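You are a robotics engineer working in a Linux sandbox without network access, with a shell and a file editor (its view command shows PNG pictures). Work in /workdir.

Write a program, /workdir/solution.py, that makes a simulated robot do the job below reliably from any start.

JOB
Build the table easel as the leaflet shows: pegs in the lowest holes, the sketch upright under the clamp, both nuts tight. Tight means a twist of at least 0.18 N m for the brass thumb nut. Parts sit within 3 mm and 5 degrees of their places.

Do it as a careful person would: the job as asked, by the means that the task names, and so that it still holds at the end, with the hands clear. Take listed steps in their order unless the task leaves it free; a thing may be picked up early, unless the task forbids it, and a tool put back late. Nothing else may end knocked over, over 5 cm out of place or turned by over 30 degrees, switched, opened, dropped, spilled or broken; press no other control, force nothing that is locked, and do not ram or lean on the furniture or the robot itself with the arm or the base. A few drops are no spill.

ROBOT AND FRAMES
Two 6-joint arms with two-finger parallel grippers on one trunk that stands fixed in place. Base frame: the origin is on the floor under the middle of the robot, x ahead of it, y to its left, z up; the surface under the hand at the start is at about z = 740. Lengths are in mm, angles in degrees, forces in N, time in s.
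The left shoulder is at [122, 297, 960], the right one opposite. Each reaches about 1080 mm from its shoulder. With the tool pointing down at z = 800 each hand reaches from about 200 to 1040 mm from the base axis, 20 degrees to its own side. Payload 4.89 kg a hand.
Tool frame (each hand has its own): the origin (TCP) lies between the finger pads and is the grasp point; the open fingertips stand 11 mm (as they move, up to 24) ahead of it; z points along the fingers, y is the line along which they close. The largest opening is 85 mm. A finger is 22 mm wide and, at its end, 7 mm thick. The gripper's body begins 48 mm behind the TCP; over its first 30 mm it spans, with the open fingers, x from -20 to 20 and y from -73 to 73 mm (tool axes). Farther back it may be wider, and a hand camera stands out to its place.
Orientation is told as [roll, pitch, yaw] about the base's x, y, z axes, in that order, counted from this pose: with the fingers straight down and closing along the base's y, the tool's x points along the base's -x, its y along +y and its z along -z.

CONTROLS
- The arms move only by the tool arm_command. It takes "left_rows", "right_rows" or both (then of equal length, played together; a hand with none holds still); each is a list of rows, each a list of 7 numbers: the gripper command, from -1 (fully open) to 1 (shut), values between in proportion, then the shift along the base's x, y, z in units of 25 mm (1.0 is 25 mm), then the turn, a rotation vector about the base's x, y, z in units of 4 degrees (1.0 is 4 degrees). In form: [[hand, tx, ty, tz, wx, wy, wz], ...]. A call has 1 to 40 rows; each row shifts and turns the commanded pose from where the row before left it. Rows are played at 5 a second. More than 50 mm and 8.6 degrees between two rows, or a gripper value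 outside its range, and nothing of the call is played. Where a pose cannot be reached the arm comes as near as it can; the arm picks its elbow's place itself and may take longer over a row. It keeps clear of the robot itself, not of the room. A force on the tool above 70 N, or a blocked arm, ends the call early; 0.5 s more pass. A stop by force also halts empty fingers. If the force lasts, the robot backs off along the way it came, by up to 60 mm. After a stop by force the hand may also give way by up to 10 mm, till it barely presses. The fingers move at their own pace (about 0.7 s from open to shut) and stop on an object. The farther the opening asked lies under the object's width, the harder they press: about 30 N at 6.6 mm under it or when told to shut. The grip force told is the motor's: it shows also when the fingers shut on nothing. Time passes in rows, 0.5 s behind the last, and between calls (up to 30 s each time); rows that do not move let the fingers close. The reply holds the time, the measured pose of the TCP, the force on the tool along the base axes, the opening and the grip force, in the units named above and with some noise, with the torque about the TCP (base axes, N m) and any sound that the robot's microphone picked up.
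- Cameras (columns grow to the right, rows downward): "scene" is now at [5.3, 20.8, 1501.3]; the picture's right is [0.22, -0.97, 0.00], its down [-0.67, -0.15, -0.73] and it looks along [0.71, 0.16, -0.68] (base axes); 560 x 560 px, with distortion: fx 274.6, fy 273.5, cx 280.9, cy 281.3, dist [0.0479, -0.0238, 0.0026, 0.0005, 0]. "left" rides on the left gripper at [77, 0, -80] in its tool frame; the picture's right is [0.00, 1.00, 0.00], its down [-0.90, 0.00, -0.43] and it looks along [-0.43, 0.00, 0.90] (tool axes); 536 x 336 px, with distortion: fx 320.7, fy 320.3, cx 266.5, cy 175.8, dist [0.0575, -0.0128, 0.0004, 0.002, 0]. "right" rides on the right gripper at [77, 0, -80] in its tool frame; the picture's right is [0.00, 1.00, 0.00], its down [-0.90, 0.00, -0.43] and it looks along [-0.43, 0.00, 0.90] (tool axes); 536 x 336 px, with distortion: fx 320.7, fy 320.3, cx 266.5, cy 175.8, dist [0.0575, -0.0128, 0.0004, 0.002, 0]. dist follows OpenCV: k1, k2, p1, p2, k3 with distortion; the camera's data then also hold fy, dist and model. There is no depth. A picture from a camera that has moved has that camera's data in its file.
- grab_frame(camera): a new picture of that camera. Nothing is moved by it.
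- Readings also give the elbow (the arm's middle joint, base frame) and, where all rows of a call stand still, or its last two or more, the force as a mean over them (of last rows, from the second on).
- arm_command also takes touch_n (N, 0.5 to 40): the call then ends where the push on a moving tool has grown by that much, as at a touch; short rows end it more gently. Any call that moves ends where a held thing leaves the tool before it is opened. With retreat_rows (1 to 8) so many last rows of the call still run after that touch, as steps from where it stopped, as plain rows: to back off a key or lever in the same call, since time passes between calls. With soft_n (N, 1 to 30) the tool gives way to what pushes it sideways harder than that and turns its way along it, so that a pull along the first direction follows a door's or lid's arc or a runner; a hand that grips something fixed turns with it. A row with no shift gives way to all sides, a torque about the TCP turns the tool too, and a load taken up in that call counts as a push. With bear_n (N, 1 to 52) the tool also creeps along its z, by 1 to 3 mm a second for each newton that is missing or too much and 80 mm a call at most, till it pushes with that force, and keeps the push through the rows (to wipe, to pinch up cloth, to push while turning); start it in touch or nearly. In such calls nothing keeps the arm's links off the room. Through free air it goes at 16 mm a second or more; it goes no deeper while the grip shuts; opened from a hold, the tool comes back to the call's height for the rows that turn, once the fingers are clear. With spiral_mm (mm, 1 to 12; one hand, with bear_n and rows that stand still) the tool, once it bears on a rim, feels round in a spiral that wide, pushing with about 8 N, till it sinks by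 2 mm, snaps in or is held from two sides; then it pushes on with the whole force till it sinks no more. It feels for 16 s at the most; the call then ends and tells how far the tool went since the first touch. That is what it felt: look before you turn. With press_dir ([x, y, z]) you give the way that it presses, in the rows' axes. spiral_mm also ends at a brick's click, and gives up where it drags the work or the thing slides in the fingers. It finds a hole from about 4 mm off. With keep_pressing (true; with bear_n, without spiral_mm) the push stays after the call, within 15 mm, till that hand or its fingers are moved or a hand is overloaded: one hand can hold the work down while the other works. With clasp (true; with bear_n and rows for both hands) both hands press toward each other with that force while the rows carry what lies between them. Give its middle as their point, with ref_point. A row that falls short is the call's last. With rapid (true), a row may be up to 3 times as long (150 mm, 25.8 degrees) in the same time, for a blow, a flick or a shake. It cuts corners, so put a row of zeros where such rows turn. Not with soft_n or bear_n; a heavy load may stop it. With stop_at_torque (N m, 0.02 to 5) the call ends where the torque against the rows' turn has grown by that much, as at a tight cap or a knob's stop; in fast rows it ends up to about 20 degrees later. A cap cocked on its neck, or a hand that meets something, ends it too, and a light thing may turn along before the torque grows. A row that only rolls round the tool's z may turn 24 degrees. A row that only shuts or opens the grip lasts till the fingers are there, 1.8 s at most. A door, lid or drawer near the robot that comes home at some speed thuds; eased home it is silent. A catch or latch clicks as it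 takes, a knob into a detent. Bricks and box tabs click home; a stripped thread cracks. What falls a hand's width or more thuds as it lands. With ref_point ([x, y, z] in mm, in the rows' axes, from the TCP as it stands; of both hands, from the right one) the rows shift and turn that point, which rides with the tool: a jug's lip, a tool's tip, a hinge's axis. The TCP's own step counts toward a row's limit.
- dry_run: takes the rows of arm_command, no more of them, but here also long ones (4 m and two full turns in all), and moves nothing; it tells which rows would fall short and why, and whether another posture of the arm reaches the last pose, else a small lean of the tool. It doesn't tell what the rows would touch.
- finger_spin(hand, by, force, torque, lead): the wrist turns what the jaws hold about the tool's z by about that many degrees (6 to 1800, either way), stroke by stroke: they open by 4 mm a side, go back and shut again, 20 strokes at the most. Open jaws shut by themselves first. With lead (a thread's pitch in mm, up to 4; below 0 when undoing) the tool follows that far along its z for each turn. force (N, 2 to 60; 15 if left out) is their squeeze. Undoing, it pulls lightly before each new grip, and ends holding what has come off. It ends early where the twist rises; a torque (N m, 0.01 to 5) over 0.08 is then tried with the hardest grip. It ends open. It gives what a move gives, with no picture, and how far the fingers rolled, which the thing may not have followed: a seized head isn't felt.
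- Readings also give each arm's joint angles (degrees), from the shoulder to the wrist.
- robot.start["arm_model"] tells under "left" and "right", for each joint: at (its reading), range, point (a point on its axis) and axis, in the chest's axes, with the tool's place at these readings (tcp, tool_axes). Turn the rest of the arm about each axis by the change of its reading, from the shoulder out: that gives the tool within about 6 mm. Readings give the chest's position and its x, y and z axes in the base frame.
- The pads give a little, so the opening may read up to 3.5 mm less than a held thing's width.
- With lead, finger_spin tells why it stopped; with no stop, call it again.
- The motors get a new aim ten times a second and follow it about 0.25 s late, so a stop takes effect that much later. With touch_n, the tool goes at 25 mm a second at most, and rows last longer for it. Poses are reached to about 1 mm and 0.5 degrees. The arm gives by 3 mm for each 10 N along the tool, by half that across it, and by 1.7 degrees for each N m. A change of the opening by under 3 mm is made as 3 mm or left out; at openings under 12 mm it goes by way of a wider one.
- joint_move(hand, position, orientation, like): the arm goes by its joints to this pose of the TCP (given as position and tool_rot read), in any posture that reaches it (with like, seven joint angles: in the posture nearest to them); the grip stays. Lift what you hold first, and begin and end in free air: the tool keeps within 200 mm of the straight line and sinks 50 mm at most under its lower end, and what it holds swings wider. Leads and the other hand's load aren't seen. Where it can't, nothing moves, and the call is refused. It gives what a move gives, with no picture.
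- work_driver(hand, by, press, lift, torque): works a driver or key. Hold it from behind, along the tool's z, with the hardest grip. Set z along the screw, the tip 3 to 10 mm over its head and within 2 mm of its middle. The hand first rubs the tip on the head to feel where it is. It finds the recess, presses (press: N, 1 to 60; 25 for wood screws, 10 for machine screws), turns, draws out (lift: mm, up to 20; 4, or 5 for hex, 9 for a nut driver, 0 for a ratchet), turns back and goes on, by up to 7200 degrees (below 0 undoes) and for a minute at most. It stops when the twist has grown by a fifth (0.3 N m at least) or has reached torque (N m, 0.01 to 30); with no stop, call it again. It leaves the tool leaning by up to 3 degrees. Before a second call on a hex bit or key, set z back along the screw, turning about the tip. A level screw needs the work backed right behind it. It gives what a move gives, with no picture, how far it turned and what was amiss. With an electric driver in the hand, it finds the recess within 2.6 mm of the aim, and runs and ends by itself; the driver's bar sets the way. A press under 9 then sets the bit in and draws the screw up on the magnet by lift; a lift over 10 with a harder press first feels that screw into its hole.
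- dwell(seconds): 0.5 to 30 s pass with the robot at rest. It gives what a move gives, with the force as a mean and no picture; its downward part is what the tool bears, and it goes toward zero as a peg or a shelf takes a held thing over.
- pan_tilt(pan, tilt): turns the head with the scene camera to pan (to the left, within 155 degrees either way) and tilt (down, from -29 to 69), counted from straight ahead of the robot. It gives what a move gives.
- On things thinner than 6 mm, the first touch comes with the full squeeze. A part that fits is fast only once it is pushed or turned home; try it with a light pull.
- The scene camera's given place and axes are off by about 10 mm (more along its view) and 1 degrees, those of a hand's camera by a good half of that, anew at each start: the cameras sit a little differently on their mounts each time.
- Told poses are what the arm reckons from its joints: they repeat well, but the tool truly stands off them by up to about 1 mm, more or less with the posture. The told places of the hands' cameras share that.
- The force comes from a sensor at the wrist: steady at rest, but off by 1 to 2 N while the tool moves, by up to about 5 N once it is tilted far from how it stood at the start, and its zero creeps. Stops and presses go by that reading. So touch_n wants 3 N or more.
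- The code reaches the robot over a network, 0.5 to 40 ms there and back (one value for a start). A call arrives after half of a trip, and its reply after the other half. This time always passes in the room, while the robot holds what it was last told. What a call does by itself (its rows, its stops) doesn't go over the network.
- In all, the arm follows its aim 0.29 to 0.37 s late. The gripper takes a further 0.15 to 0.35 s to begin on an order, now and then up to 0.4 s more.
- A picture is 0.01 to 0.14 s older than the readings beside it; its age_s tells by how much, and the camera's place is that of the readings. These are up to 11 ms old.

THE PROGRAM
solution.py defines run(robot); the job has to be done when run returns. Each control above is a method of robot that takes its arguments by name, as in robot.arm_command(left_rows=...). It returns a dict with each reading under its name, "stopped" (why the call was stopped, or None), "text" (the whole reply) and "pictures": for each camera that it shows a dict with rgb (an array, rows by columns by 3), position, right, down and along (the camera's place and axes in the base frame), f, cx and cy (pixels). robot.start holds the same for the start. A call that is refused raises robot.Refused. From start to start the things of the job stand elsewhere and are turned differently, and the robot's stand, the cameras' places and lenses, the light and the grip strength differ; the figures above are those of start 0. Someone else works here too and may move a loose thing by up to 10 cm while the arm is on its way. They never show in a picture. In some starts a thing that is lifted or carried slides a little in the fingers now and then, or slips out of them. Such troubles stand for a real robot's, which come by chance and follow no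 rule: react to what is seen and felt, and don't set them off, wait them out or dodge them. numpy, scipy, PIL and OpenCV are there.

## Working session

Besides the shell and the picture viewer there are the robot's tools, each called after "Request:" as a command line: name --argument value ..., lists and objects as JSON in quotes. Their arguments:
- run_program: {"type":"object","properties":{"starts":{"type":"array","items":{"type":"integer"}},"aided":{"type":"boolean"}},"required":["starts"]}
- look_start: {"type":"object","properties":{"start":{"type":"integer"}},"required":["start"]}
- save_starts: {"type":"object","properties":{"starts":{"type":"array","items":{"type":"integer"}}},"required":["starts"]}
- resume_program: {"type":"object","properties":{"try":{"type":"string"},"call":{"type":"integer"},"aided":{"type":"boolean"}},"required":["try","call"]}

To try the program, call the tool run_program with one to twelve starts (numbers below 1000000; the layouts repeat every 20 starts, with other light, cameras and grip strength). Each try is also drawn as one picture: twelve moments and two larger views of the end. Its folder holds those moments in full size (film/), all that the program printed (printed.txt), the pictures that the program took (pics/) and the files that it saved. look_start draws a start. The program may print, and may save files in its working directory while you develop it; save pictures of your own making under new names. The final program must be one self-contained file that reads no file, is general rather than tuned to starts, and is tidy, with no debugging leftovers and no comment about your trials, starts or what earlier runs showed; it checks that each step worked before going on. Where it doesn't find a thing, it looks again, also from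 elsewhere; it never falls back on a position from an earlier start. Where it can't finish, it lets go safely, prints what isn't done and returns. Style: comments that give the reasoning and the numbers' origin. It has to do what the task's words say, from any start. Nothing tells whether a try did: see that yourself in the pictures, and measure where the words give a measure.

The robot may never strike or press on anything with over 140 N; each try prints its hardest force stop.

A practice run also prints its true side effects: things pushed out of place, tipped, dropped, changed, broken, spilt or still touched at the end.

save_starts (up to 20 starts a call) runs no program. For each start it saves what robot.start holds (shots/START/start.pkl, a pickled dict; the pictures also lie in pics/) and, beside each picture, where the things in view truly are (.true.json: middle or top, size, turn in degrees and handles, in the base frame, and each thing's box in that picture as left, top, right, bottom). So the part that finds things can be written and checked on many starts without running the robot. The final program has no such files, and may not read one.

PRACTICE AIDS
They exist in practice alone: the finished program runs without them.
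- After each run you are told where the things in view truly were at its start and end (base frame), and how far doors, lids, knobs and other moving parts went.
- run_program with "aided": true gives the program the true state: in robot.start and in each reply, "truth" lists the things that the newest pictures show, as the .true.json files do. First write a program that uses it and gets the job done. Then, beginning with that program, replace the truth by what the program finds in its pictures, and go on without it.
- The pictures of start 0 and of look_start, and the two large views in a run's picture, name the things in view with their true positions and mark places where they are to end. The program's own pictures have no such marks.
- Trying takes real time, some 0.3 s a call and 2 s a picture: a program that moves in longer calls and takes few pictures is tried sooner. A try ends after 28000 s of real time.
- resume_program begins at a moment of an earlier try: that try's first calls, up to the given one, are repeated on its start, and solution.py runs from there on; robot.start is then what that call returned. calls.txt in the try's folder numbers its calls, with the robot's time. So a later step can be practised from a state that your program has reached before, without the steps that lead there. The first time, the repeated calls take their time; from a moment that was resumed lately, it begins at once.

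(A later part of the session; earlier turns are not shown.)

```bash
cd /workdir/dev && sed -n 1,400p p9_job.py
```

```text
# ---------------------------------------------------------------------------
# The job.
# ---------------------------------------------------------------------------
# The leaflet's steps: each part, and its place in the base's frame.
STEPS = [("upright", FEET @ shift(side * SPAN)) for side in (1, -1)]
STEPS += [("peg", EASEL @ shift(side * SPAN, 8, LOW_HOLE) @ rx(90)) for side in (-1, 1)]
STEPS += [("ledge", EASEL @ shift(0, 0, LEDGE_Z)),
          ("canvas", EASEL @ shift(0, -16.5, LEDGE_Z + BOARD)),
          ("clamp", EASEL @ shift(0, 0, LEDGE_Z + BOARD + CANVAS[2])),
          ("rail", EASEL @ shift(0, 0, POST))]
STEPS += [(kind, EASEL @ shift(side * SPAN, 0, POST + BOARD + z)) for kind, z in (("washer", 0), ("nut", 2)) for side in (-1, 1)]
STEPS += [("cup", RECESS @ shift(0, 0, -11))]
COUNTS = collections.Counter(kind for kind, _ in STEPS)
MOVABLE = list(COUNTS)
LIGHT = ("upright", "peg", "ledge", "clamp", "rail", "cup")     # these may be laid aside

# How a part goes home along its own z. gates: how far from its place it must pass a rim, the
# first where it meets its mates; stop: how far from its place the fingers must leave it;
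# push: the force that shows that it is home, in N; looks: where it is held while the camera
# measures the mates, as (away from the camera, towards the front, over the first gate). A part
# hides what is under it, so it is held aside; a board so far that both studs show.
# safe: how far from its place its mates hold it, so that it may be let go and pressed on later;
# retreat: how far the hand backs straight off afterwards; at the top it has little reach left;
# doubt: how far short of its stop it counts as home. A washer any higher is on the stud's
# chamfer. The canvas has no rim to land on: if it touches early, it has slid down in the fingers.
Fitting = collections.namedtuple("Fitting", "gates stop push looks safe retreat doubt", defaults=[0, 45, 2.5])
FITTINGS = {
    "upright": Fitting([SOCKET_DEPTH], 0, 20, [(0, 0, 25), (0, 0, 5)], safe=10),
    "peg": Fitting([16], 0, 26, [(0, 0, 25), (0, 0, 5)], safe=11),
    "ledge": Fitting([STUD_TIP - LEDGE_Z, POST - LEDGE_Z], 0, 5, [(0, 42, 25)], safe=155),
    "canvas": Fitting([10], 0, 3, [(0, 15, 21)], doubt=12),
    "clamp": Fitting([49, 21, 6], 0, 6, [(0, 55, 25), (70, 55, 25)], safe=16.5),
    "rail": Fitting([STUD_TIP - POST], 0, 6, [(0, 40, 25), (70, 40, 25)], safe=12),
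    "washer": Fitting([10], 5.3, 3, [(0, 0, 27), (24, 36, 14), (24, -36, 14), (22, 0, 14)], retreat=32, doubt=0.6),
    "nut": Fitting([8], 5.3, 3, [(0, 0, 27), (24, 24, 14), (24, -24, 14)], retreat=30),
    "cup": Fitting([11, 7], 0, 5, [(0, 0, 40)]),
}
# Where a part is tried again when it lands on a rim, in mm from the first aim. The narrowest
# lead-in, a stud's, catches it from 1.2 mm off, so these leave no gaps.
PROBES = [(0, 0)] + [(1.9 * np.cos(a), 1.9 * np.sin(a)) for a in np.radians([0, 180, 60, 240, 120, 300])]
RUN_DOWN = 5 * 360      # a nut has 6 mm to go at a pitch of 1 mm; after this turn it is within 1 mm

# The camera's x, y (to the arm's own side) and height over the table, the tool's pitch and
# yaw, and the opening. Together the two arms' views cover the table from several sides.
SURVEY = [(560, 420, 540, 15, 0, 85), (730, 400, 500, -5, 0, 50), (780, 440, 450, 5, -75, 85),
          (680, 90, 490, -5, 0, 85), (540, 70, 520, 15, 0, 50), (620, 40, 450, 5, 70, 85)]
# Close views of a thing: the tool's pitch and yaw, the distance for the base, and the opening.
CLOSE_UPS = [(0, 0, 400, 85), (-25, 70, 330, 60), (-30, 0, 280, 85), (-10, -45, 360, 60), (10, -90, 400, 85)]


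class Job(Hands):
    def __init__(self, robot):
        super().__init__(robot)
        self.base = None
        self.block_x = None     # the way that the small parts' block points
        self.doubted = set()    # kinds that a hand has had trouble with: they may lie any way
        self.flaws = []         # what is built in, but not as it should be

    def built(self, kinds=None):
        return [t for t in self.things if t.place is not None and (kinds is None or t.kind in kinds)]

    def move_easel(self, move):
        for thing in self.built():
            thing.pose = move @ thing.pose

    def missing(self, kind):
        return COUNTS.get(kind, 1) - sum(t.kind == kind for t in self.things)

    # -- Looking ------------------------------------------------------------
    @contextlib.contextmanager
    def minding(self, things):
        """For a while, keep the arms clear of these too."""
        self.things += things
        try:
            yield
        finally:
            self.things = [t for t in self.things if t not in things]

    def tour(self, round_number):
        """Views of the whole table; each further round takes them from other places. What
        stands there may be unknown, so the arms stay over the canvas and the leaflet."""
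        dx, dy, dyaw = ((0, 0, 0), (-50, 70, 25), (20, -70, -25))[round_number % 3]
        views = []
        for arm in self.arms:
            self.park(arm)
        with self.minding([Thing("unknown", shift(x, 0, self.table), plain_shape((depth, 1600, height)))
                           for x, depth, height in ((600, 400, 140), (1100, 640, 275))]):
            for arm in self.arms:
                self.park(self.other(arm))
                for x, y, height, pitch, yaw, arm.opening in SURVEY:
                    tool = rz(arm.sign * (yaw + dyaw)) @ ry(pitch) @ DOWN
                    eye = np.array([x + dx, arm.sign * (y + dy), self.table + height])
                    views += self.view_from(arm, moved(tool, eye - (tool @ CAMERA)[:3, 3]))
        return views

    def view_from(self, arm, tool):
        """A list of one view, or of none if the arm cannot get there."""
        poses = self.route(arm, tool)
        return [] if poses is None or arm.play(poses) else [arm.look()]

    def close_ups(self, arm, centre, scale=1.0):
        self.park(self.other(arm))
        views = []
        for pitch, yaw, distance, arm.opening in CLOSE_UPS:
            tool = rz(-arm.sign * yaw) @ ry(pitch) @ DOWN
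            views += self.view_from(arm, moved(tool, centre - apply(tool @ CAMERA, (0, 0, scale * distance))))
        return views

    def first_sight(self, views):
        """Learn the table's tints, and the cameras' mounts from the base, which way round
        ever its edges fit best."""
        for arm in self.arms:
            # The table top is the least red thing in view, and fills about half of it.
            tints = np.vstack([v.tints()[~v.blind & (v.rgb[..., 0] < 250)] for v in views if v.arm is arm])
            arm.teal = np.median(tints[tints[:, 0] < np.percentile(tints[:, 0], 15) + 0.1], 0)

        def best(arm, guesses):
            results = []
            for guess in guesses:
                arm.mount = CAMERA
                results.append((*calibrate(arm, [v for v in views if v.arm is arm], guess), arm.mount))
            return max(results, key=lambda result: result[1], default=(None, 0, CAMERA))

        # A camera that sees little of the base may settle on wrong edges, so it starts once
        # more from where the other one has found it.
        guesses = [place @ under for _, place, under in Plan(views, self.table).candidates("base", False)]
        results = [best(arm, guesses) for arm in self.arms]
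        surer = max(results, key=lambda result: result[1])
        results = [result if result is surer else max(result, best(arm, surer[:1]), key=lambda result: result[1])
                   for arm, result in zip(self.arms, results)] if guesses else results
        log("first sight", min(r[1] for r in results), [(untwist(inv(CAMERA) @ m), b[2, 3], e) for b, e, m in results])  #DEV
        if min(edges for _, edges, _ in results) < 0.65 or gap(results[0][0], results[1][0])[0] > 10:
            raise Trouble("the base is not in sight")
        for arm, (_, _, mount) in zip(self.arms, results):
            arm.mount = mount
        for view in views:
            view.hang()
        self.table = np.mean([base[2, 3] for base, _, _ in results])
        self.base = Thing("base", surer[0])
        self.base.place = shift()
        self.things = [self.base]

    def survey(self, round_number):
        """Find the easel and all loose things anew: from afar those that lie as the kit is
        laid out, and then the others close up."""
        views = self.tour(round_number)
        if self.base is None:
            self.first_sight(views)
        plan = Plan(views, self.table)
        if self.top is None:
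            self.top = plan.top
        self.find_easel(plan)
        self.things = self.built() + self.loose("holder")
        for thing in self.built():
            plan.strike_out(thing)
        for kind in (k for k in LOOKS if k not in self.doubted and LOOKS[k][0] != BRASS):
            for _ in range(self.missing(kind)):
                for merit, _, pose in plan.find(kind, self.solids())[:1]:
                    log("  found", kind, "%.2f" % merit, pose[:3, 3], round(heading(pose[:3, 0])))  #DEV
                    # Of the leaflet, only the foot is sought by colour.
                    if merit > {"leaflet": 0.3, "block": 0.45}.get(kind, 0.6):
                        self.add(plan, kind, pose)
        for kind in (k for k in LOOKS if k in MOVABLE):
            while self.missing(kind) and self.hunt(plan, kind):
                pass

    def find_easel(self, plan):
        fits = []
        for guess in [self.base.pose] + [place @ under for _, place, under in plan.candidates("base", False)]:
            parts = [Thing(t.kind, guess @ t.place) for t in self.built()]
            move, edges = fit(plan.views, parts, guess, FROM_AFAR, (), (14, 8, 4, 2.5))
            fits.append((edges, move @ guess))
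        edges, pose = max(fits, key=lambda found: found[0])
        log("  found easel", edges, pose[:3, 3])  #DEV
        if edges < 0.4:
            raise Trouble("the easel is not in sight")
        self.move_easel(pose @ inv(self.base.pose))

    def add(self, plan, kind, pose):
        """Take note of a found thing, and of those whose places go with it."""
        if kind == "block":     # its edges are the same both ways round, but not its brass, while it has all
            if self.block_x is None:
                self.block_x = max((pose, pose @ rz(180)), key=lambda T: sum(
                    plan.brass(T @ seat) for seat in SEATS["nut"] + SEATS["washer"]))[:3, 0]
            pose = pose if pose[:3, 0] @ self.block_x > 0 else pose @ rz(180)
        self.things = [t for t in self.things if not t.kind == kind == "holder"] + [Thing(kind, pose)]
        plan.strike_out(self.things[-1])
        if kind == "canvas" and 4 < pose[2, 3] - self.table < 12 and pose[2, 2] > 0.99:
            self.add(plan, "holder", moved(pose, (0, 0, -8)))
        for small, seat in ((k, pose @ seat) for k in SEATS for seat in SEATS[k] if kind == "block"):
            move, edges = fit(plan.views, [Thing(small, seat)], seat, (2, 2, 1e-3, 1e-3, 1e-3, 1e-3), self.solids())
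            log("  seat", small, edges, plan.brass(seat))  #DEV
            seated = edges > 0.7 if small == "peg" else plan.brass(seat) > 0.35 and small not in self.doubted
            if seated and self.missing(small):
                self.add(plan, small, move @ seat)

    def hunt(self, plan, kind):
        """Look closely where the far views show something like a thing; True if it is one."""
        leads = [(merit, Thing(kind, pose), [moved(place, (0, 0, self.table - place[2, 3]))])
                 for merit, place, pose in plan.find(kind, self.solids(), anywhere=True)[:4] if merit > 0.3]
        # A peg that lies on the block is as dark as it, and only its edges can show it.
        leads += [(0, Thing("block", t.pose), [t.pose @ shift(x, y) for x in range(-90, 91, 12) for y in range(-42, 43, 12)])
                  for t in self.loose("block") if kind == "peg"]
        for merit, suspect, places in leads:
            pose, views = suspect.pose, []
            arms = sorted(self.arms, key=lambda a: -a.sign * pose[1, 3])
            with self.minding([suspect]):
                for scale, arm in itertools.product((0.6 if suspect.kind in ROUND else 0.9, 1.15), arms):
                    if len(views) < 3:
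                        views += self.close_ups(arm, suspect.middle(), scale)
            log("  hunt", kind, merit, suspect.middle(), len(views))  #DEV
            if len(views) > 1:
                merit, pose = locate(views, kind, places, self.solids())
                log("    close", merit, Thing(kind, pose).middle(), "tilt", np.degrees(np.arccos(pose[2, 2].clip(-1, 1))))  #DEV
                shot("hunt_" + kind, views[0], [Thing(kind, pose)], self.solids())  #DEV
            if merit > (0.62 if len(views) > 1 else 0.75):
                self.add(plan, kind, pose)
                return True
        return False

    def measure(self):
        """Close views of the base fix each camera's mount more exactly than the far ones."""
        heights = []
        for arm in self.arms:
            views, mount = self.close_ups(arm, apply(self.base.pose, (0, 0, 30))), arm.mount
            pose, edges = calibrate(arm, views, self.base.pose, self.solids([self.base]))
            log("measure", arm.side, len(views), edges, untwist(inv(CAMERA) @ arm.mount), pose[:3, 3], heading(pose[:3, 0]))  #DEV
            if edges < 0.6:
                arm.mount = mount
                raise Trouble("the base is not where it was")
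            self.base.pose = pose
            heights.append(pose[2, 3])
        for thing in self.things:
            thing.pose = moved(thing.pose, (0, 0, np.mean(heights) - (pose[2, 3] if thing is self.base else self.table)))
        self.table = np.mean(heights)

    # -- Planning -----------------------------------------------------------
    def station(self, goal, tool, fitting, look=(0, 0, 25)):
        """The tool's pose for one of a fitting's looks; tool is its pose in the part's frame."""
        lengthwise, aside, height = look
        T = goal @ shift(0, 0, fitting.gates[0] + height) @ tool
        front = T[:3, 1] * (-1 if T[:3, 1] @ self.base.pose[:3, 1] > 0 else 1)
        return moved(T, aside * front + lengthwise * np.cross(T[:3, 1], goal[:3, 2]))

    def seatings(self, thing, place):
        """The arms and grips that can seat a thing, each with its best turn of the place."""
        fitting = FITTINGS[thing.kind]
        found = {}
        # The other hand holds the base against a peg, which it cannot if the arms cross.
        for arm in (a for a in self.arms if thing.kind != "peg" or a.sign * place[0, 3] < 0):
            obstacles = self.obstacles(arm, [thing], [self.other(arm).rest])

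            def merit(goal, grip):
                way_in = [self.station(goal, grip.tool, fitting, fitting.looks[0])]
                way_in += [goal @ shift(0, 0, h) @ grip.tool for h in np.linspace(fitting.gates[0] + 8, fitting.stop, 4)]
                # A peg is seen best, and the hand is highest, with the camera straight above it.
                rolled = abs(way_in[0][2, 1]) if thing.kind == "peg" else 0
                if way_in[0][2, 2] > -0.3 or rolled > 0.6:
                    return -np.inf
                room = self.room_along(arm, way_in, obstacles, grip.width, close=True, enough=ENOUGH)
                if room >= ENOUGH:
                    way_out = [way_in[-1] @ shift(0, 0, -d) for d in (0, 20, fitting.retreat)]
                    room = min(room, self.room_along(arm, way_out, obstacles, grip.width + 12, close=True))
                return min(room, AMPLE) - AMPLE + self.ease(arm, way_in[0]) - 12 * rolled if room >= ENOUGH else -np.inf

            known = {}      # many pairs of grip and turn put the tool in the same pose
            for grip, way in itertools.product((g for g in grips(thing.kind) if g.builds), likenesses(thing.kind)):
                key = ((way @ grip.tool).round(3) + 0).tobytes()
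                if key not in known:
                    known[key] = merit(self.base.pose @ place @ way, grip)
                if known[key] - grip.cost > found.get((arm, grip), [-np.inf])[0]:
                    found[arm, grip] = Hold(known[key] - grip.cost, arm, grip, None, place @ way)
        return list(found.values())

    def best_way(self, kind, place):
        """The holds that can seat a part of that kind; and the best of them that can also
        take one where it lies, or None, with that part."""
        if not self.loose(kind):
            raise Trouble("no %s is in sight" % kind)
        among = self.seatings(self.loose(kind)[0], place)
        options = [(hold, thing) for thing in self.loose(kind) for hold in self.holds(thing, thing.pose, among)]
        return among, *max(options, key=lambda option: option[0].merit, default=(None, self.loose(kind)[0]))

    def rehearse(self, base_pose, skip=()):
        """Go through the steps in thought, with the base at that pose. Yields for each the
        room as it will then be and the result of best_way. The skipped things are left out."""
        stage = copy.copy(self)
        stage.base = Thing("base", base_pose)
        stage.things = [stage.base] + [t for t in self.things if t is not self.base and t not in skip]
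        for kind, place in STEPS:
            if stage.loose(kind):
                among, hold, thing = stage.best_way(kind, place)
                yield stage, among, hold, thing
                stage.things.remove(thing)
            stage.things.append(Thing(kind, base_pose @ place))
            stage.things[-1].place = place

    def base_spot(self):
        """Where to build: facing the robot and about 600 mm ahead, as the arms hardly reach
        the nuts beyond 700. Costs are in mm from there. Parts in the way can be laid aside;
        the block, the canvas and the leaflet stay where they are."""
        others = [(t, t.footprint()) for t in self.things if t is not self.base]
        wishes = [(shift(x, y, self.table) @ rz(yaw - 90), 0) for x in range(545, 730, 10)
                  for y in range(-220, 230, 10) for yaw in range(-30, 31, 10)] + [(self.base.pose, -60)]
        options = []
        for pose, cost in wishes:
            x, y, askew = pose[0, 3], pose[1, 3], abs(wrap(heading(pose[:3, 0]) + 90))
            cost += 0.5 * abs(x - 600) + 2 * max(x - 680, 0) + 0.2 * abs(y) + 0.5 * askew + 5 * max(askew - 30, 0)
            centre, size, angle = Thing("base", pose).footprint()
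            patch = centre, np.add(size, 0 if pose is self.base.pose else 30), angle
            in_way = [t for t, other in others if overlap(patch, other)]
            if inset(self.top, cv2.boxPoints((centre, size, angle))).min() > 3 and all(t.kind in LIGHT for t in in_way):
                options.append((cost + 40 * len(in_way), pose, in_way))
        best, tried = (np.inf, None, None), []
        for cost, pose, in_way in sorted(options, key=lambda option: option[0]):
            if cost >= best[0] or len(tried) == 14:
                break
            if all(distance + 2 * angle > 45 for distance, angle in (gap(pose, other) for other in tried)):
                tried.append(pose)
                # The pegs may push the base back by some 8 mm.
                for _, among, hold, thing in self.rehearse(pose @ shift(0, 8), in_way):
                    # A washer laid on the bare table is hard to take up again.
                    cost += 4 * max(-hold.merit - 6, 0) if hold else 1000 if not among else 150 if thing.kind == "washer" else 50
                    if cost >= best[0]:
                        break
                log("  spot", pose[:2, 3], round(heading(pose[:3, 0]) + 90), len(in_way), cost, thing.kind)  #DEV
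                best = min(best, (cost, pose, in_way), key=lambda option: option[0])
        if best[1] is None:
            raise Trouble("there is no room for the base")
        return best[1:]

    def place_base(self):
        pose, in_way = self.base_spot()
        for thing in in_way:
            if not self.shift_to(thing, self.free_spots(thing, [Thing("base", pose).footprint(40)])):
                raise Trouble("the %s cannot be laid aside" % thing.kind)
        if pose is not self.base.pose and not self.shift_to(self.base, [pose]):
            raise Trouble("the base cannot be moved")

    def prepare(self):
        """Move what the growing easel would bar from the hands, while it can still be had."""
        for stage, among, hold, thing in self.rehearse(self.base.pose):
            if hold is None and not stage.holds(thing, thing.pose):
                self.shift_to(thing, self.free_spots(thing, [self.base.footprint(40)]),
                              lambda spot: stage.holds(thing, spot, among))

    # -- Building -----------------------------------------------------------
    def relay(self, thing, among):
        """Lay a part down where one of those holds takes it. An overturned one is given a
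        quarter turn, or else laid where it can be given one. True if it was moved."""
        def useful(spot):
            rests = quarter_turns(thing.kind, spot)
            holds = self.holds(thing, spot, None if rests else among)
            return any((rest @ hold.grip.tool)[2, 2] < -0.6 for hold in holds for rest in rests) if rests else holds

        turns = quarter_turns(thing.kind, thing.pose)
        return any(self.shift_to(thing, self.free_spots(thing, [self.base.footprint(40)], rests), wanted)
                   for rests, wanted in ((turns, useful), (turns, None), ([level(thing)], useful)) if rests)

    def build(self, kind, place):
        """Fetch a part and seat it. One that no grip takes straight there is first laid
        down where one does, or freed of a neighbour."""
        if kind in self.doubted and self.missing(kind) and self.fallen_home(kind, place):
            return
        keep_off = [self.base.footprint(40)]
        for _ in range(6):
            among, hold, thing = self.best_way(kind, place)
            if hold:
                self.take(thing, hold)
                return self.seat(hold.arm)
            if not among:
                break
            if any(self.relay(thing, among) for thing in self.loose(kind)):
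                continue
            neighbours = [t for thing in self.loose(kind) if not self.holds(thing, thing.pose) for t in self.loose()
                          if t is not thing and t.kind in LIGHT and self.holds(thing, thing.pose, but=[t])]
            if not any(self.shift_to(t, self.free_spots(t, keep_off + [t.footprint(30)])) for t in neighbours):
                break
        raise Trouble("no hand can bring a %s to its place" % kind)

    def brace(self, arm, goal, tool):
        """Press the base down for the other hand, which has that pose in a peg's frame: a peg
        takes more force than the 6 N at which the base slides. With 48 N on the plate's front
        half, friction holds 40 N in line with the peg, and 20 N from the plate's far end."""
        fitting = FITTINGS["peg"]
        busy = [self.station(goal, tool, fitting), goal @ shift(0, 0, -15) @ tool, goal @ tool @ shift(0, 0, -fitting.retreat)]
        obstacles = self.obstacles(arm, [self.base], busy)
        with_base = self.obstacles(arm, (), busy)
        peg_x = apply(inv(self.base.pose), busy[0][:3, 3])[0]
        points = [(x, y) for x in (-108, -75, -45, -15, 15, 45, 75, 108) for y in (-55, -35, -12)
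                  if np.hypot(*RECESS[:2, 3] - (x, y)) > 32]
        ways = itertools.product(points, (15, 30, 42), range(0, 360, 30), range(0, 360, 45))
        arm.opening, tried = 0, 0
        for (x, y), lean, towards, roll in sorted(ways, key=lambda way: abs(way[0][0] - peg_x) + 2 * way[1]):
            touch = self.base.pose @ shift(x, y, PLATE + lean / 5) @ rz(towards) @ ry(lean) @ rz(roll) @ shift(0, 0, 24) @ DOWN
            poses = [moved(touch, (0, 0, dz)) for dz in (10, 30, 50)]
            if self.room_along(arm, poses, obstacles, 0, enough=12) < 12 or self.room_along(arm, poses, with_base, 0) < 5:
                continue
```

```bash
cd /workdir/dev && sed -n 401,803p p9_job.py
```

```text
            # While the hand presses, its aim lies some 22 mm under the plate's top.
            if not self.guard_allows(arm, [poses[-1], touch, moved(touch, (0, 0, -22))], busy):
                continue
            poses, tried = self.route(arm, poses[-1]), tried + 1
            if poses is None and tried < 12:
                continue
            if poses is None or arm.play(poses):
                break
            log("  brace", round(peg_x), x, y, lean, towards, roll)  #DEV
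            arm.way_out = arm.aim
            arm.line(moved(touch, (0, 0, 8)))
            arm.play([arm.aim] * 10, bear_n=48, press_dir=[0, 0, -1], keep_pressing=True)
            log("  braced", arm.pose[:3, 3] - touch[:3, 3], arm.force)  #DEV
            return
        raise Trouble("the free hand cannot hold the base")

    def sight_easel(self, views):
        """Find what is built so far in new pictures, and return how it has moved."""
        easel = self.built()
        self.move_easel(shift(0, 0, self.table - self.base.pose[2, 3]))

        def trial(x=0, y=0, yaw=0):
            start = self.base.pose @ shift(x, y) @ rz(yaw) @ inv(self.base.pose)
            parts = [Thing(t.kind, start @ t.pose) for t in easel]
            move, edges = fit(views, parts, self.base.pose, CLOSE_UP, self.solids(easel), (14, 8, 4, 2.5))
            return move @ start, edges

        move, edges = trial()
        if edges < 0.55:    # a push or a nut's twist may have moved it farther than one fit reaches
            starts = itertools.product((-8, 0, 8), (-8, 0, 8), (-4, 0, 4))
            best = max(itertools.starmap(trial, starts), key=lambda found: found[1])
            move, edges = best if best[1] > edges + 0.1 else (move, edges)
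        log("  easel", untwist(inv(self.base.pose) @ move @ self.base.pose), edges)  #DEV
        if edges < 0.4:
            shot("lost", views[-1], easel, self.solids(easel))  #DEV
            raise Trouble("the easel is not where it was")
        self.move_easel(move)
        return move

    def line_up(self, arm, place, views):
        """Measure the load and its mates in the same pictures, so that the camera's own
        errors cancel. Returns the pose that the load is to end in, and how well a mate is seen."""
        thing = arm.load
        views.append(arm.look())
        if self.in_hand(arm, views[-1]) < 0.3 and len(views) == 1:
            raise Trouble("the %s is not seen in the fingers" % thing.kind)
        views[-1].load = placed(thing.shape, arm.pose @ thing.held)
        if len(views) == 1:
            self.sight_easel(views)
        mates = sorted(self.built(["upright"]), key=lambda t: gap(t.place, place)[0])
        if thing.kind in ("upright", "cup"):
            mates = [self.base]
        elif thing.kind in ROUND:
            mates = mates[:1]
        for mate in mates:
            # An upright may lean any way within its play, which is 3 mm at its top.
            pivot, sigma = (self.base.pose @ place, (1.5, 1.5, 1, 0.3, 0.3, 0.3)) if mate is self.base else \
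                (mate.pose @ shift(0, 0, SOCKET_DEPTH / 2), (1.2, 1.2, 0.7, 0.6, 0.6, 0.3))
            move, edges = fit(views, [mate], pivot, sigma, self.solids([mate, thing]), (10, 5, 2.5))
            if thing.kind == "nut":
                # A stud is hard to see against its washer, but the washer's rim shows where it
                # is. The washer lies back by its 0.3 mm of play, unless it hangs on the thread.
                washer = Thing("washer", moved(mate.pose @ inv(mate.place) @ place @ shift(0, 0, -2), 0.3 * self.base.pose[:3, 1]))
                both = fit(views, [mate, washer], pivot, sigma, self.solids([mate, thing, *self.built(["washer"])]), (14, 8, 4, 2.5))
                log("  stud alone", edges, "with washer", both[1])  #DEV
                move, edges = both if both[1] > min(edges, 0.55) else (move, edges)
            mate.pose = move @ mate.pose
            log("  mate", untwist(inv(pivot) @ move @ pivot), edges, "top", apply(inv(self.base.pose @ mate.place) @ mate.pose, (0, 0, POST)) - [0, 0, POST])  #DEV
        shot("line_" + thing.kind, views[-1], mates + [Thing(thing.kind, arm.pose @ thing.held)], self.solids(mates + [thing]))  #DEV
        one, two = (t.pose @ inv(t.place) @ place for t in (mates[0], mates[-1]))
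        return one @ twist(untwist(inv(one) @ two) / 2), edges

    def press(self, arm, goal, fitting, idle):
        """Go along the goal's z until the push is reached, in short steps at the gates, and
        give way to what pushes or twists the load aside. idle: the force and torque in free
        air. Returns how far the load then is from its place."""
        axes, drag, strains = goal[:3, :3], 0, 0
        for _ in range(80):
            load = arm.pose @ arm.load.held
            left = (inv(goal) @ load)[2, 3]
            force = (arm.force - idle[0]) @ axes
            torque = arm.torque - idle[1] + np.cross(arm.pose[:3, 3] - load[:3, 3], arm.force - idle[0]) / 1000
            log("    ", untwist(inv(goal) @ load), force, torque @ axes, arm.width)  #DEV
            # A snug part's drag is under 9 N at the first rim and grows by up to 2.5 N a mm.
            # At the end, 5 N more than the last drag show that the part is home.
            depth, at_end = fitting.gates[0] - 2 - left, left < fitting.stop + 1.5
            inside = depth > 0 and not at_end
            push = min(fitting.push, drag + 5 if at_end else 9 + 2.5 * max(depth, 0))
            strains += force[2] > push
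            if strains > (3 if inside and arm.load.kind == "upright" else 0) or left < fitting.stop - (6 if fitting.stop else 3):
                break
            if load[:3, 2] @ axes[:, 2] < np.cos(np.radians(4)):    # no fit has that much play: it rides on a rim
                break
            drag = max(force[2], 0) if inside else drag
            step = min(left - gate - 1 for gate in fitting.gates + [-1] if left > gate - 5)
            step = 0 if force[2] > push else np.clip(step, 2.5, np.clip(fitting.gates[0] / 4, 2.5, 18))
            # The arm bends by 0.15 mm a newton sideways; under 1.5 N and 0.08 N m the readings
            # are noise. A part that jams is eased by 4 degrees a N m, twice the arm's own give.
            give = np.where(np.abs(force[:2]) > 1.5, 0.15 * force[:2], 0)
            ease = np.clip(4 * torque, -0.8, 0.8) * (np.abs(torque) > 0.08) * (inside and force[2] > 3)
            about = shift(*load[:3, 3])
            aim = moved(about @ turn(ease) @ inv(about) @ arm.aim, axes @ [*give, -step])
            stopped = arm.line(aim, 4.5, touch_n=push + 4)
            if stopped:
                log("    stopped", stopped, arm.force)  #DEV
                strains += 1
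        return (inv(goal) @ arm.pose @ arm.load.held)[2, 3]

    @staticmethod
    def feel(arm, goal, force, width):
        """Feel round in a spiral for the hole on whose rim the load bears. Only the depth
        tells whether it is found, as a snug part creeps in too slowly to be felt sinking."""
        arm.play([arm.aim] * 5, bear_n=force, spiral_mm=width, press_dir=[float(v) for v in -goal[:3, 2]])
        log("  spiral", untwist(inv(goal) @ arm.pose @ arm.load.held), arm.force)  #DEV

    def touch_stud(self, arm, goal, fitting):
        """The height at which a nut that is held 4.5 mm aside lands on its stud's tip."""
        aside = moved(goal, 4.5 * arm.pose[:3, 1])
        arm.settle(aside @ shift(0, 0, fitting.gates[0] + 3) @ inv(arm.load.held))
        height = self.press(arm, aside, fitting, (arm.force, arm.torque))
        arm.line(moved(arm.pose, 3 * goal[:3, 2]))
        log("  tip", height)  #DEV
        return height

    def insert(self, arm, goal, fitting):
        """Press the load home; where it lands on a rim, lift it and try beside that spot."""
        thing, height = arm.load, fitting.gates[0] + 2
        # Heights are good to 1.5 mm, so the same one again and again may well be the end.
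        limits = fitting.stop + fitting.doubt + 0.2 * np.arange(len(PROBES))
        if thing.kind == "nut":     # it sinks by 2.3 mm only, which shows in two touches side by side
            limits[:] = self.touch_stud(arm, goal, fitting) - 1.2
            height = limits[0] + 4
        for (dx, dy), limit in zip(PROBES, limits):
            across = arm.pose[:3, 1]
            aim = moved(goal, dx * np.cross(goal[:3, 2], across) + dy * across)
            arm.settle(aim @ shift(0, 0, height) @ inv(thing.held))
            idle = arm.force, arm.torque
            left = self.press(arm, aim, fitting, idle)
            # The shoulder over the cup's foot catches on the rim from 0.5 mm off.
            if thing.kind == "cup" and left > 4:
                self.feel(arm, aim, 6, 2.5)
                left = self.press(arm, aim, fitting, idle)
            log("  landed", left, limit)  #DEV
            if left < limit:
                return
            log("  stuck", dx, dy, left)  #DEV
            height = left + 3
            if min(abs(left - gate) for gate in fitting.gates) > 4.5:
                break
            arm.line(moved(arm.pose, 3 * goal[:3, 2]))
        # It may only have slid in the fingers; and a board, if pulled, would take the uprights along.
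        if left > fitting.safe:
            raise Trouble("the %s sticks %.0f mm short of its place" % (thing.kind, left))

    def drive(self, arm, goal, fitting):
        """Press a peg in. Its hole catches it from 0.7 mm off only, finer than the arm steps,
        so from the rim it is felt in."""
        arm.settle(goal @ shift(0, 0, fitting.gates[0] + 2) @ inv(arm.load.held))
        idle = arm.force, arm.torque
        if self.press(arm, goal, fitting, idle) > fitting.safe:
            self.feel(arm, goal, 8, 3.5)
            if self.press(arm, goal, fitting, idle) > fitting.safe:
                raise Trouble("the peg does not find its hole")

    def poke(self, arm, peg):
        """Push a peg on with the shut fingers' foremost corner. It may take 15 N, and at
        about that it slides in a weak grip."""
        axis, start = peg[:3, 2], arm.aim
        corner = apply(start, (-10 * np.sign(start[:3, 0] @ axis), 0, 23))
        before = moved(start, apply(peg, (0, 0, 48 + 6)) - corner)
        arm.line(moved(start, 12 * axis))
        arm.jaws(0)
        if not arm.line(before, 5, touch_n=6):
            arm.line(moved(before, -30 * axis), 1.2, touch_n=20)
        log("  poked", untwist(inv(before) @ arm.pose), arm.force)  #DEV
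        arm.line(moved(arm.pose, 14 * axis), 8)
        arm.line(moved(start, 12 * axis), 8)
        arm.jaws(26)

    def approach(self, arm, place):
        """Bring the load before its place, and return the pose that it is to end in."""
        thing, fitting = arm.load, FITTINGS[arm.load.kind]
        goal, views = self.base.pose @ place, []

        def station(*look):
            return self.station(goal, inv(thing.held), fitting, *look)

        self.travel(arm, station(fitting.looks[0]))
        if thing.kind == "peg":
            self.brace(self.other(arm), goal, inv(thing.held))
        goal, edges = self.line_up(arm, place, views)
        arm.way_out = station()
        for look in fitting.looks[1:]:
            poses = between(arm.aim, station(look), 12)
            if self.room_along(arm, poses, self.obstacles(arm), close=True) > ENOUGH and not arm.play(poses + poses[-1:]):
                goal, edges = self.line_up(arm, place, views)
        # Other parts show by their depth that they are on their mates. A nut goes 1 mm deep only.
        if thing.kind == "nut" and edges < 0.45:
            raise Trouble("the stud is not seen well enough")
        if any(fitting.looks[-1][:2]):
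            arm.line(station((0, 0, 10)), 12)
        return goal

    def inspect(self, arm, thing, goal):
        """The pose that a part is to end in, and its offset from there, or None if it is not
        seen: by a new picture, and if that does not show it, from other sides too. The
        canvas always needs those, as only its ends tell where it is on the ledge."""
        thing.pose, views, canvas = goal, [arm.look()], thing.kind == "canvas"
        starts = [shift(x) for x in range(-20, 21, 5)] if canvas else [shift(0, 0, z) for z in (0, 5, 10)]
        middle = thing.hull().mean(0)
        if thing.kind == "peg":     # the push may have moved the base
            thing.pose = goal = self.sight_easel(views) @ goal
        for look_again in [True] if canvas else [False, True]:
            if look_again:
                self.other(arm).back_out()
                views += self.close_ups(arm, thing.middle())
            if canvas:
                self.sight_easel(views)
                thing.pose = goal = self.base.pose @ arm.hold.place
            trials = []
            for start in starts:
                move, edges = fit(views, [Thing(thing.kind, goal @ start)], goal @ shift(*middle),
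                                  (2, 2, 3, 1, 1, 1), self.solids([thing]))
                trials.append((edges - np.abs(start[:3, 3]) @ (0.002, 0, 0.02), edges, move @ goal @ start))
            _, edges, found = max(trials, key=lambda trial: trial[0])
            log("  result", untwist(shift(*-middle) @ inv(goal) @ found @ shift(*middle)), edges, len(views), [round(float(t[1]), 2) for t in trials])  #DEV
            [shot("done_" + thing.kind, v, [t for t in self.built() if t is not thing] + [Thing(thing.kind, found)]) for v in views[:4]]  #DEV
            # In one picture, up to half of an absent part's edges fall on those of its mates.
            if edges > (0.47 if look_again else 0.6):
                return goal, apply(inv(goal) @ found, middle) - middle
        return goal, None

    def finish(self, arm, goal, fitting):
        """Tighten the load if it is a nut, else take the push off it, and let go.
        Returns False for a nut that is not tight."""
        tight = arm.load.kind != "nut" or self.screw(arm)
        if arm.load.kind != "nut":
            arm.line(moved(arm.pose, goal[:3, 2] * 0.5))
        self.let_go(arm, arm.pose @ shift(0, 0, -fitting.retreat))
        return tight

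    def seat(self, arm):
        """Build the load in, let go, and make sure of it."""
        thing, fitting = arm.load, FITTINGS[arm.load.kind]
        goal = self.approach(arm, arm.hold.place)
        (self.drive if thing.kind == "peg" else self.insert)(arm, goal, fitting)
        tool = inv(thing.held)
        self.make_sure(arm, thing, goal, tool, self.finish(arm, goal, fitting))

    def stand_by(self, arm, thing, tool):
        """Bring the open hand before a part on the easel, to where it backs off after seating it."""
        arm.opening = arm.hold.grip.width + 12
        self.travel(arm, thing.pose @ tool @ shift(0, 0, -FITTINGS[thing.kind].retreat))

    def fallen_home(self, kind, place):
        """Whether a missing part has dropped into its place; then it is made sure of like any other."""
        thing = Thing(kind, self.base.pose @ place)
        for hold in sorted(self.seatings(thing, place), key=lambda hold: -hold.merit)[:1]:
            arm, thing.pose = hold.arm, self.base.pose @ hold.place
            arm.hold = hold
            self.park(self.other(arm))
            with self.minding([thing]):
                self.stand_by(arm, thing, hold.grip.tool)
                goal, offset = self.inspect(arm, thing, thing.pose)
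            if offset is not None:
                self.things.append(thing)
                self.make_sure(arm, thing, goal, hold.grip.tool, tight=kind != "nut")
                return True
        return False

    def make_sure(self, arm, thing, goal, tool, tight):
        """Look at a part that is let go. If it is short of its place, press it on where it is;
        pictures tell that to 1.5 mm for a peg, else to 2.5 mm. The canvas alone has no mates
        that centre it, and is set anew if it stands over 1.5 mm aside."""
        fitting, helper = FITTINGS[thing.kind], self.other(arm)
        for last in (False, False, True):
            goal, offset = self.inspect(arm, thing, goal)
            if offset is None:
                raise Trouble("the %s is not seen in its place" % thing.kind)
            aside, proud = offset[0] * (thing.kind == "canvas"), max(offset[2], 0)
            thing.pose = goal @ shift(aside, 0, proud)
            # A washer that hangs on its stud's thread is run down by the nut.
            down = thing.turned > RUN_DOWN or proud < {"peg": 1.5, "washer": np.inf}.get(thing.kind, 2.5)
            home = tight and down and abs(aside) < 1.5
            if home or last:
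                break
            log("  AGAIN", aside, proud, tight)  #DEV
            if gap(arm.aim, thing.pose @ tool)[0] > fitting.retreat + 30:
                self.stand_by(arm, thing, tool)
            arm.way_out = arm.aim
            if thing.kind == "peg":
                if helper.way_out is None:
                    self.brace(helper, goal, tool)
                self.poke(arm, thing.pose)
            # The hand stays turned as it is: after screwing, its joint may be at a stop.
            elif not arm.line(moved(arm.aim, (thing.pose @ tool - arm.aim)[:3, 3]), 5, touch_n=6):
                arm.jaws(0)
                arm.load, thing.held = thing, inv(tool)
                arm.hold, arm.gripped = arm.hold._replace(source=thing.pose), thing.held
                if thing.kind == "canvas":
                    arm.line(moved(arm.aim, 4 * goal[:3, 2]))
                    self.insert(arm, goal, fitting)
                elif thing.kind != "nut":
                    self.press(arm, goal, fitting._replace(push=fitting.push + 4), (arm.force, arm.torque))
                tight = self.finish(arm, goal, fitting)
            arm.back_out()
        off = np.hypot(aside, proud)
        if not tight or (off > 3 and not home):
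            self.flaws.append("a %s is %s" % (thing.kind, "%.0f mm from its place" % off if tight else "not tight"))
        thing.place = EASEL @ inv(FEET) @ arm.hold.place if thing.kind == "upright" else arm.hold.place
        for part in self.built():
            part.pose = self.base.pose @ part.place
        helper.back_out()
        self.park(helper)

    def screw(self, arm):
        """The nut is tightened to 0.28 N m, which leaves the sensor's 0.03 N m of noise three
        times over the 0.18 asked for. Returns whether that twist was reached. The turns tell
        how far down the nut is; the hand's own height strays by 3 mm over the strokes."""
        nut = arm.load

        def spin(by, torque):
            reply = arm.read(arm.robot.finger_spin(hand=arm.side, by=by, force=20, torque=torque, lead=float(np.sign(by))))
            arm.aim = arm.pose
            nut.turned += reply["fingers rolled"]
            log("    spin", by, nut.turned, arm.width, arm.force, arm.torque)  #DEV
            if arm.width < arm.hold.grip.width - 3.5:
                arm.lost, nut.turned = True, 0
                raise Trouble("the nut has fallen off its stud")
            return "rose to the torque asked" in str(reply["stopped"])

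        freed = False
        for _ in range(6):
            if spin(1800, 0.28):
                if nut.turned > RUN_DOWN or freed:
                    return True
                spin(-180, 0.6)     # a nut that binds high on its stud sits askew; a turn back frees it
                freed = True
        return False

    # -- After a mishap -----------------------------------------------------
    def clear_hands(self):
        """Back out of close quarters, and put down what a hand still holds. That hand goes
        first, while the other may still hold the base."""
        for arm in sorted(self.arms, key=lambda arm: arm.load is None):
            if arm.lost:        # it is taken to lie under the hand until it is found again
                self.solids()
                thing, arm.load, arm.lost = arm.load, None, False
                thing.pose = moved(thing.pose, (0, 0, self.table - thing.outline()[:, 2].min()))
            if not arm.load and arm.opening == 0 and arm.width > 1:
                arm.jaws(arm.width + 12)
            arm.back_out()
        for arm in self.arms:
            if arm.load:
                self.park(self.other(arm))
                self.put_away(arm)

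    def put_away(self, arm):
        """Set the load down as it lay before: where it came from, or on the bare table."""
        thing, hold = arm.load, arm.hold
        stand_in = Thing(thing.kind, hold.source)
        spots = itertools.chain([hold.source] * (thing.kind != "canvas"), self.free_spots(stand_in, [self.base.footprint(40)]))
        tried = []
        for spot in itertools.islice(spots, 400):
            if len(tried) < 3 and all(gap(spot, other)[0] > 80 for other in tried) and self.holds(thing, spot, [hold], setting=True):
                if self.set_down(arm, spot, doubt=True):
                    return
                tried.append(spot)
        raise Trouble("there is no room to put the %s down" % thing.kind)


def run(robot):
    job = Job(robot)
    tasks = [("setting the base", job.place_base), ("measuring", job.measure), ("making room", job.prepare)]
    tasks += [("fitting the " + kind, functools.partial(job.build, kind, place)) for kind, place in STEPS]
    troubles, unsure = [], True
    DEV["W"], total = job, len(tasks)  #DEV
    if RESUME: del tasks[:restore(job, pickle.loads(base64.b64decode(RESUME)))]; unsure = False  #DEV
    while tasks and troubles.count(tasks[0]) < 6:
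        try:
            if unsure:
                job.clear_hands()
                job.survey(len(troubles))
                unsure = False
                checkpoint(job, total - len(tasks))  #DEV
            tasks[0][1]()
            del tasks[0]
            checkpoint(job, total - len(tasks))  #DEV
            if total - len(tasks) >= STOP: return  #DEV
        except Exception as trouble:    # whatever it is, the remedy is to free the hands and look anew
            print("While %s: %s." % (tasks[0][0], trouble))
            log("TROUBLE", trouble, "" if isinstance(trouble, Trouble) else __import__("traceback").format_exc()); [shot("trouble", a.look(), [t for t in job.things if t.kind in SHAPES]) for a in job.arms if gap(a.pose, a.rest)[0] > 30]  #DEV
            if STRICT: return  #DEV
            troubles, unsure = troubles + tasks[:1], True
            job.doubted.add(job.latest)
    for last_step in [job.clear_hands] + [functools.partial(job.park, arm) for arm in job.arms]:
        try:
            last_step()
        except (Trouble, robot.Refused) as trouble:
            print("While clearing the hands: %s." % trouble)
    log("TRUTH", [(t["name"], t["centre"], t["yaw"], t["tilt"]) for t in robot.grab_frame(camera="scene").get("truth", [])])  #DEV
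    undone = job.flaws + [name for name, _ in tasks]
    print("Not done: %s." % "; ".join(undone) if undone else "The easel is built.")
```

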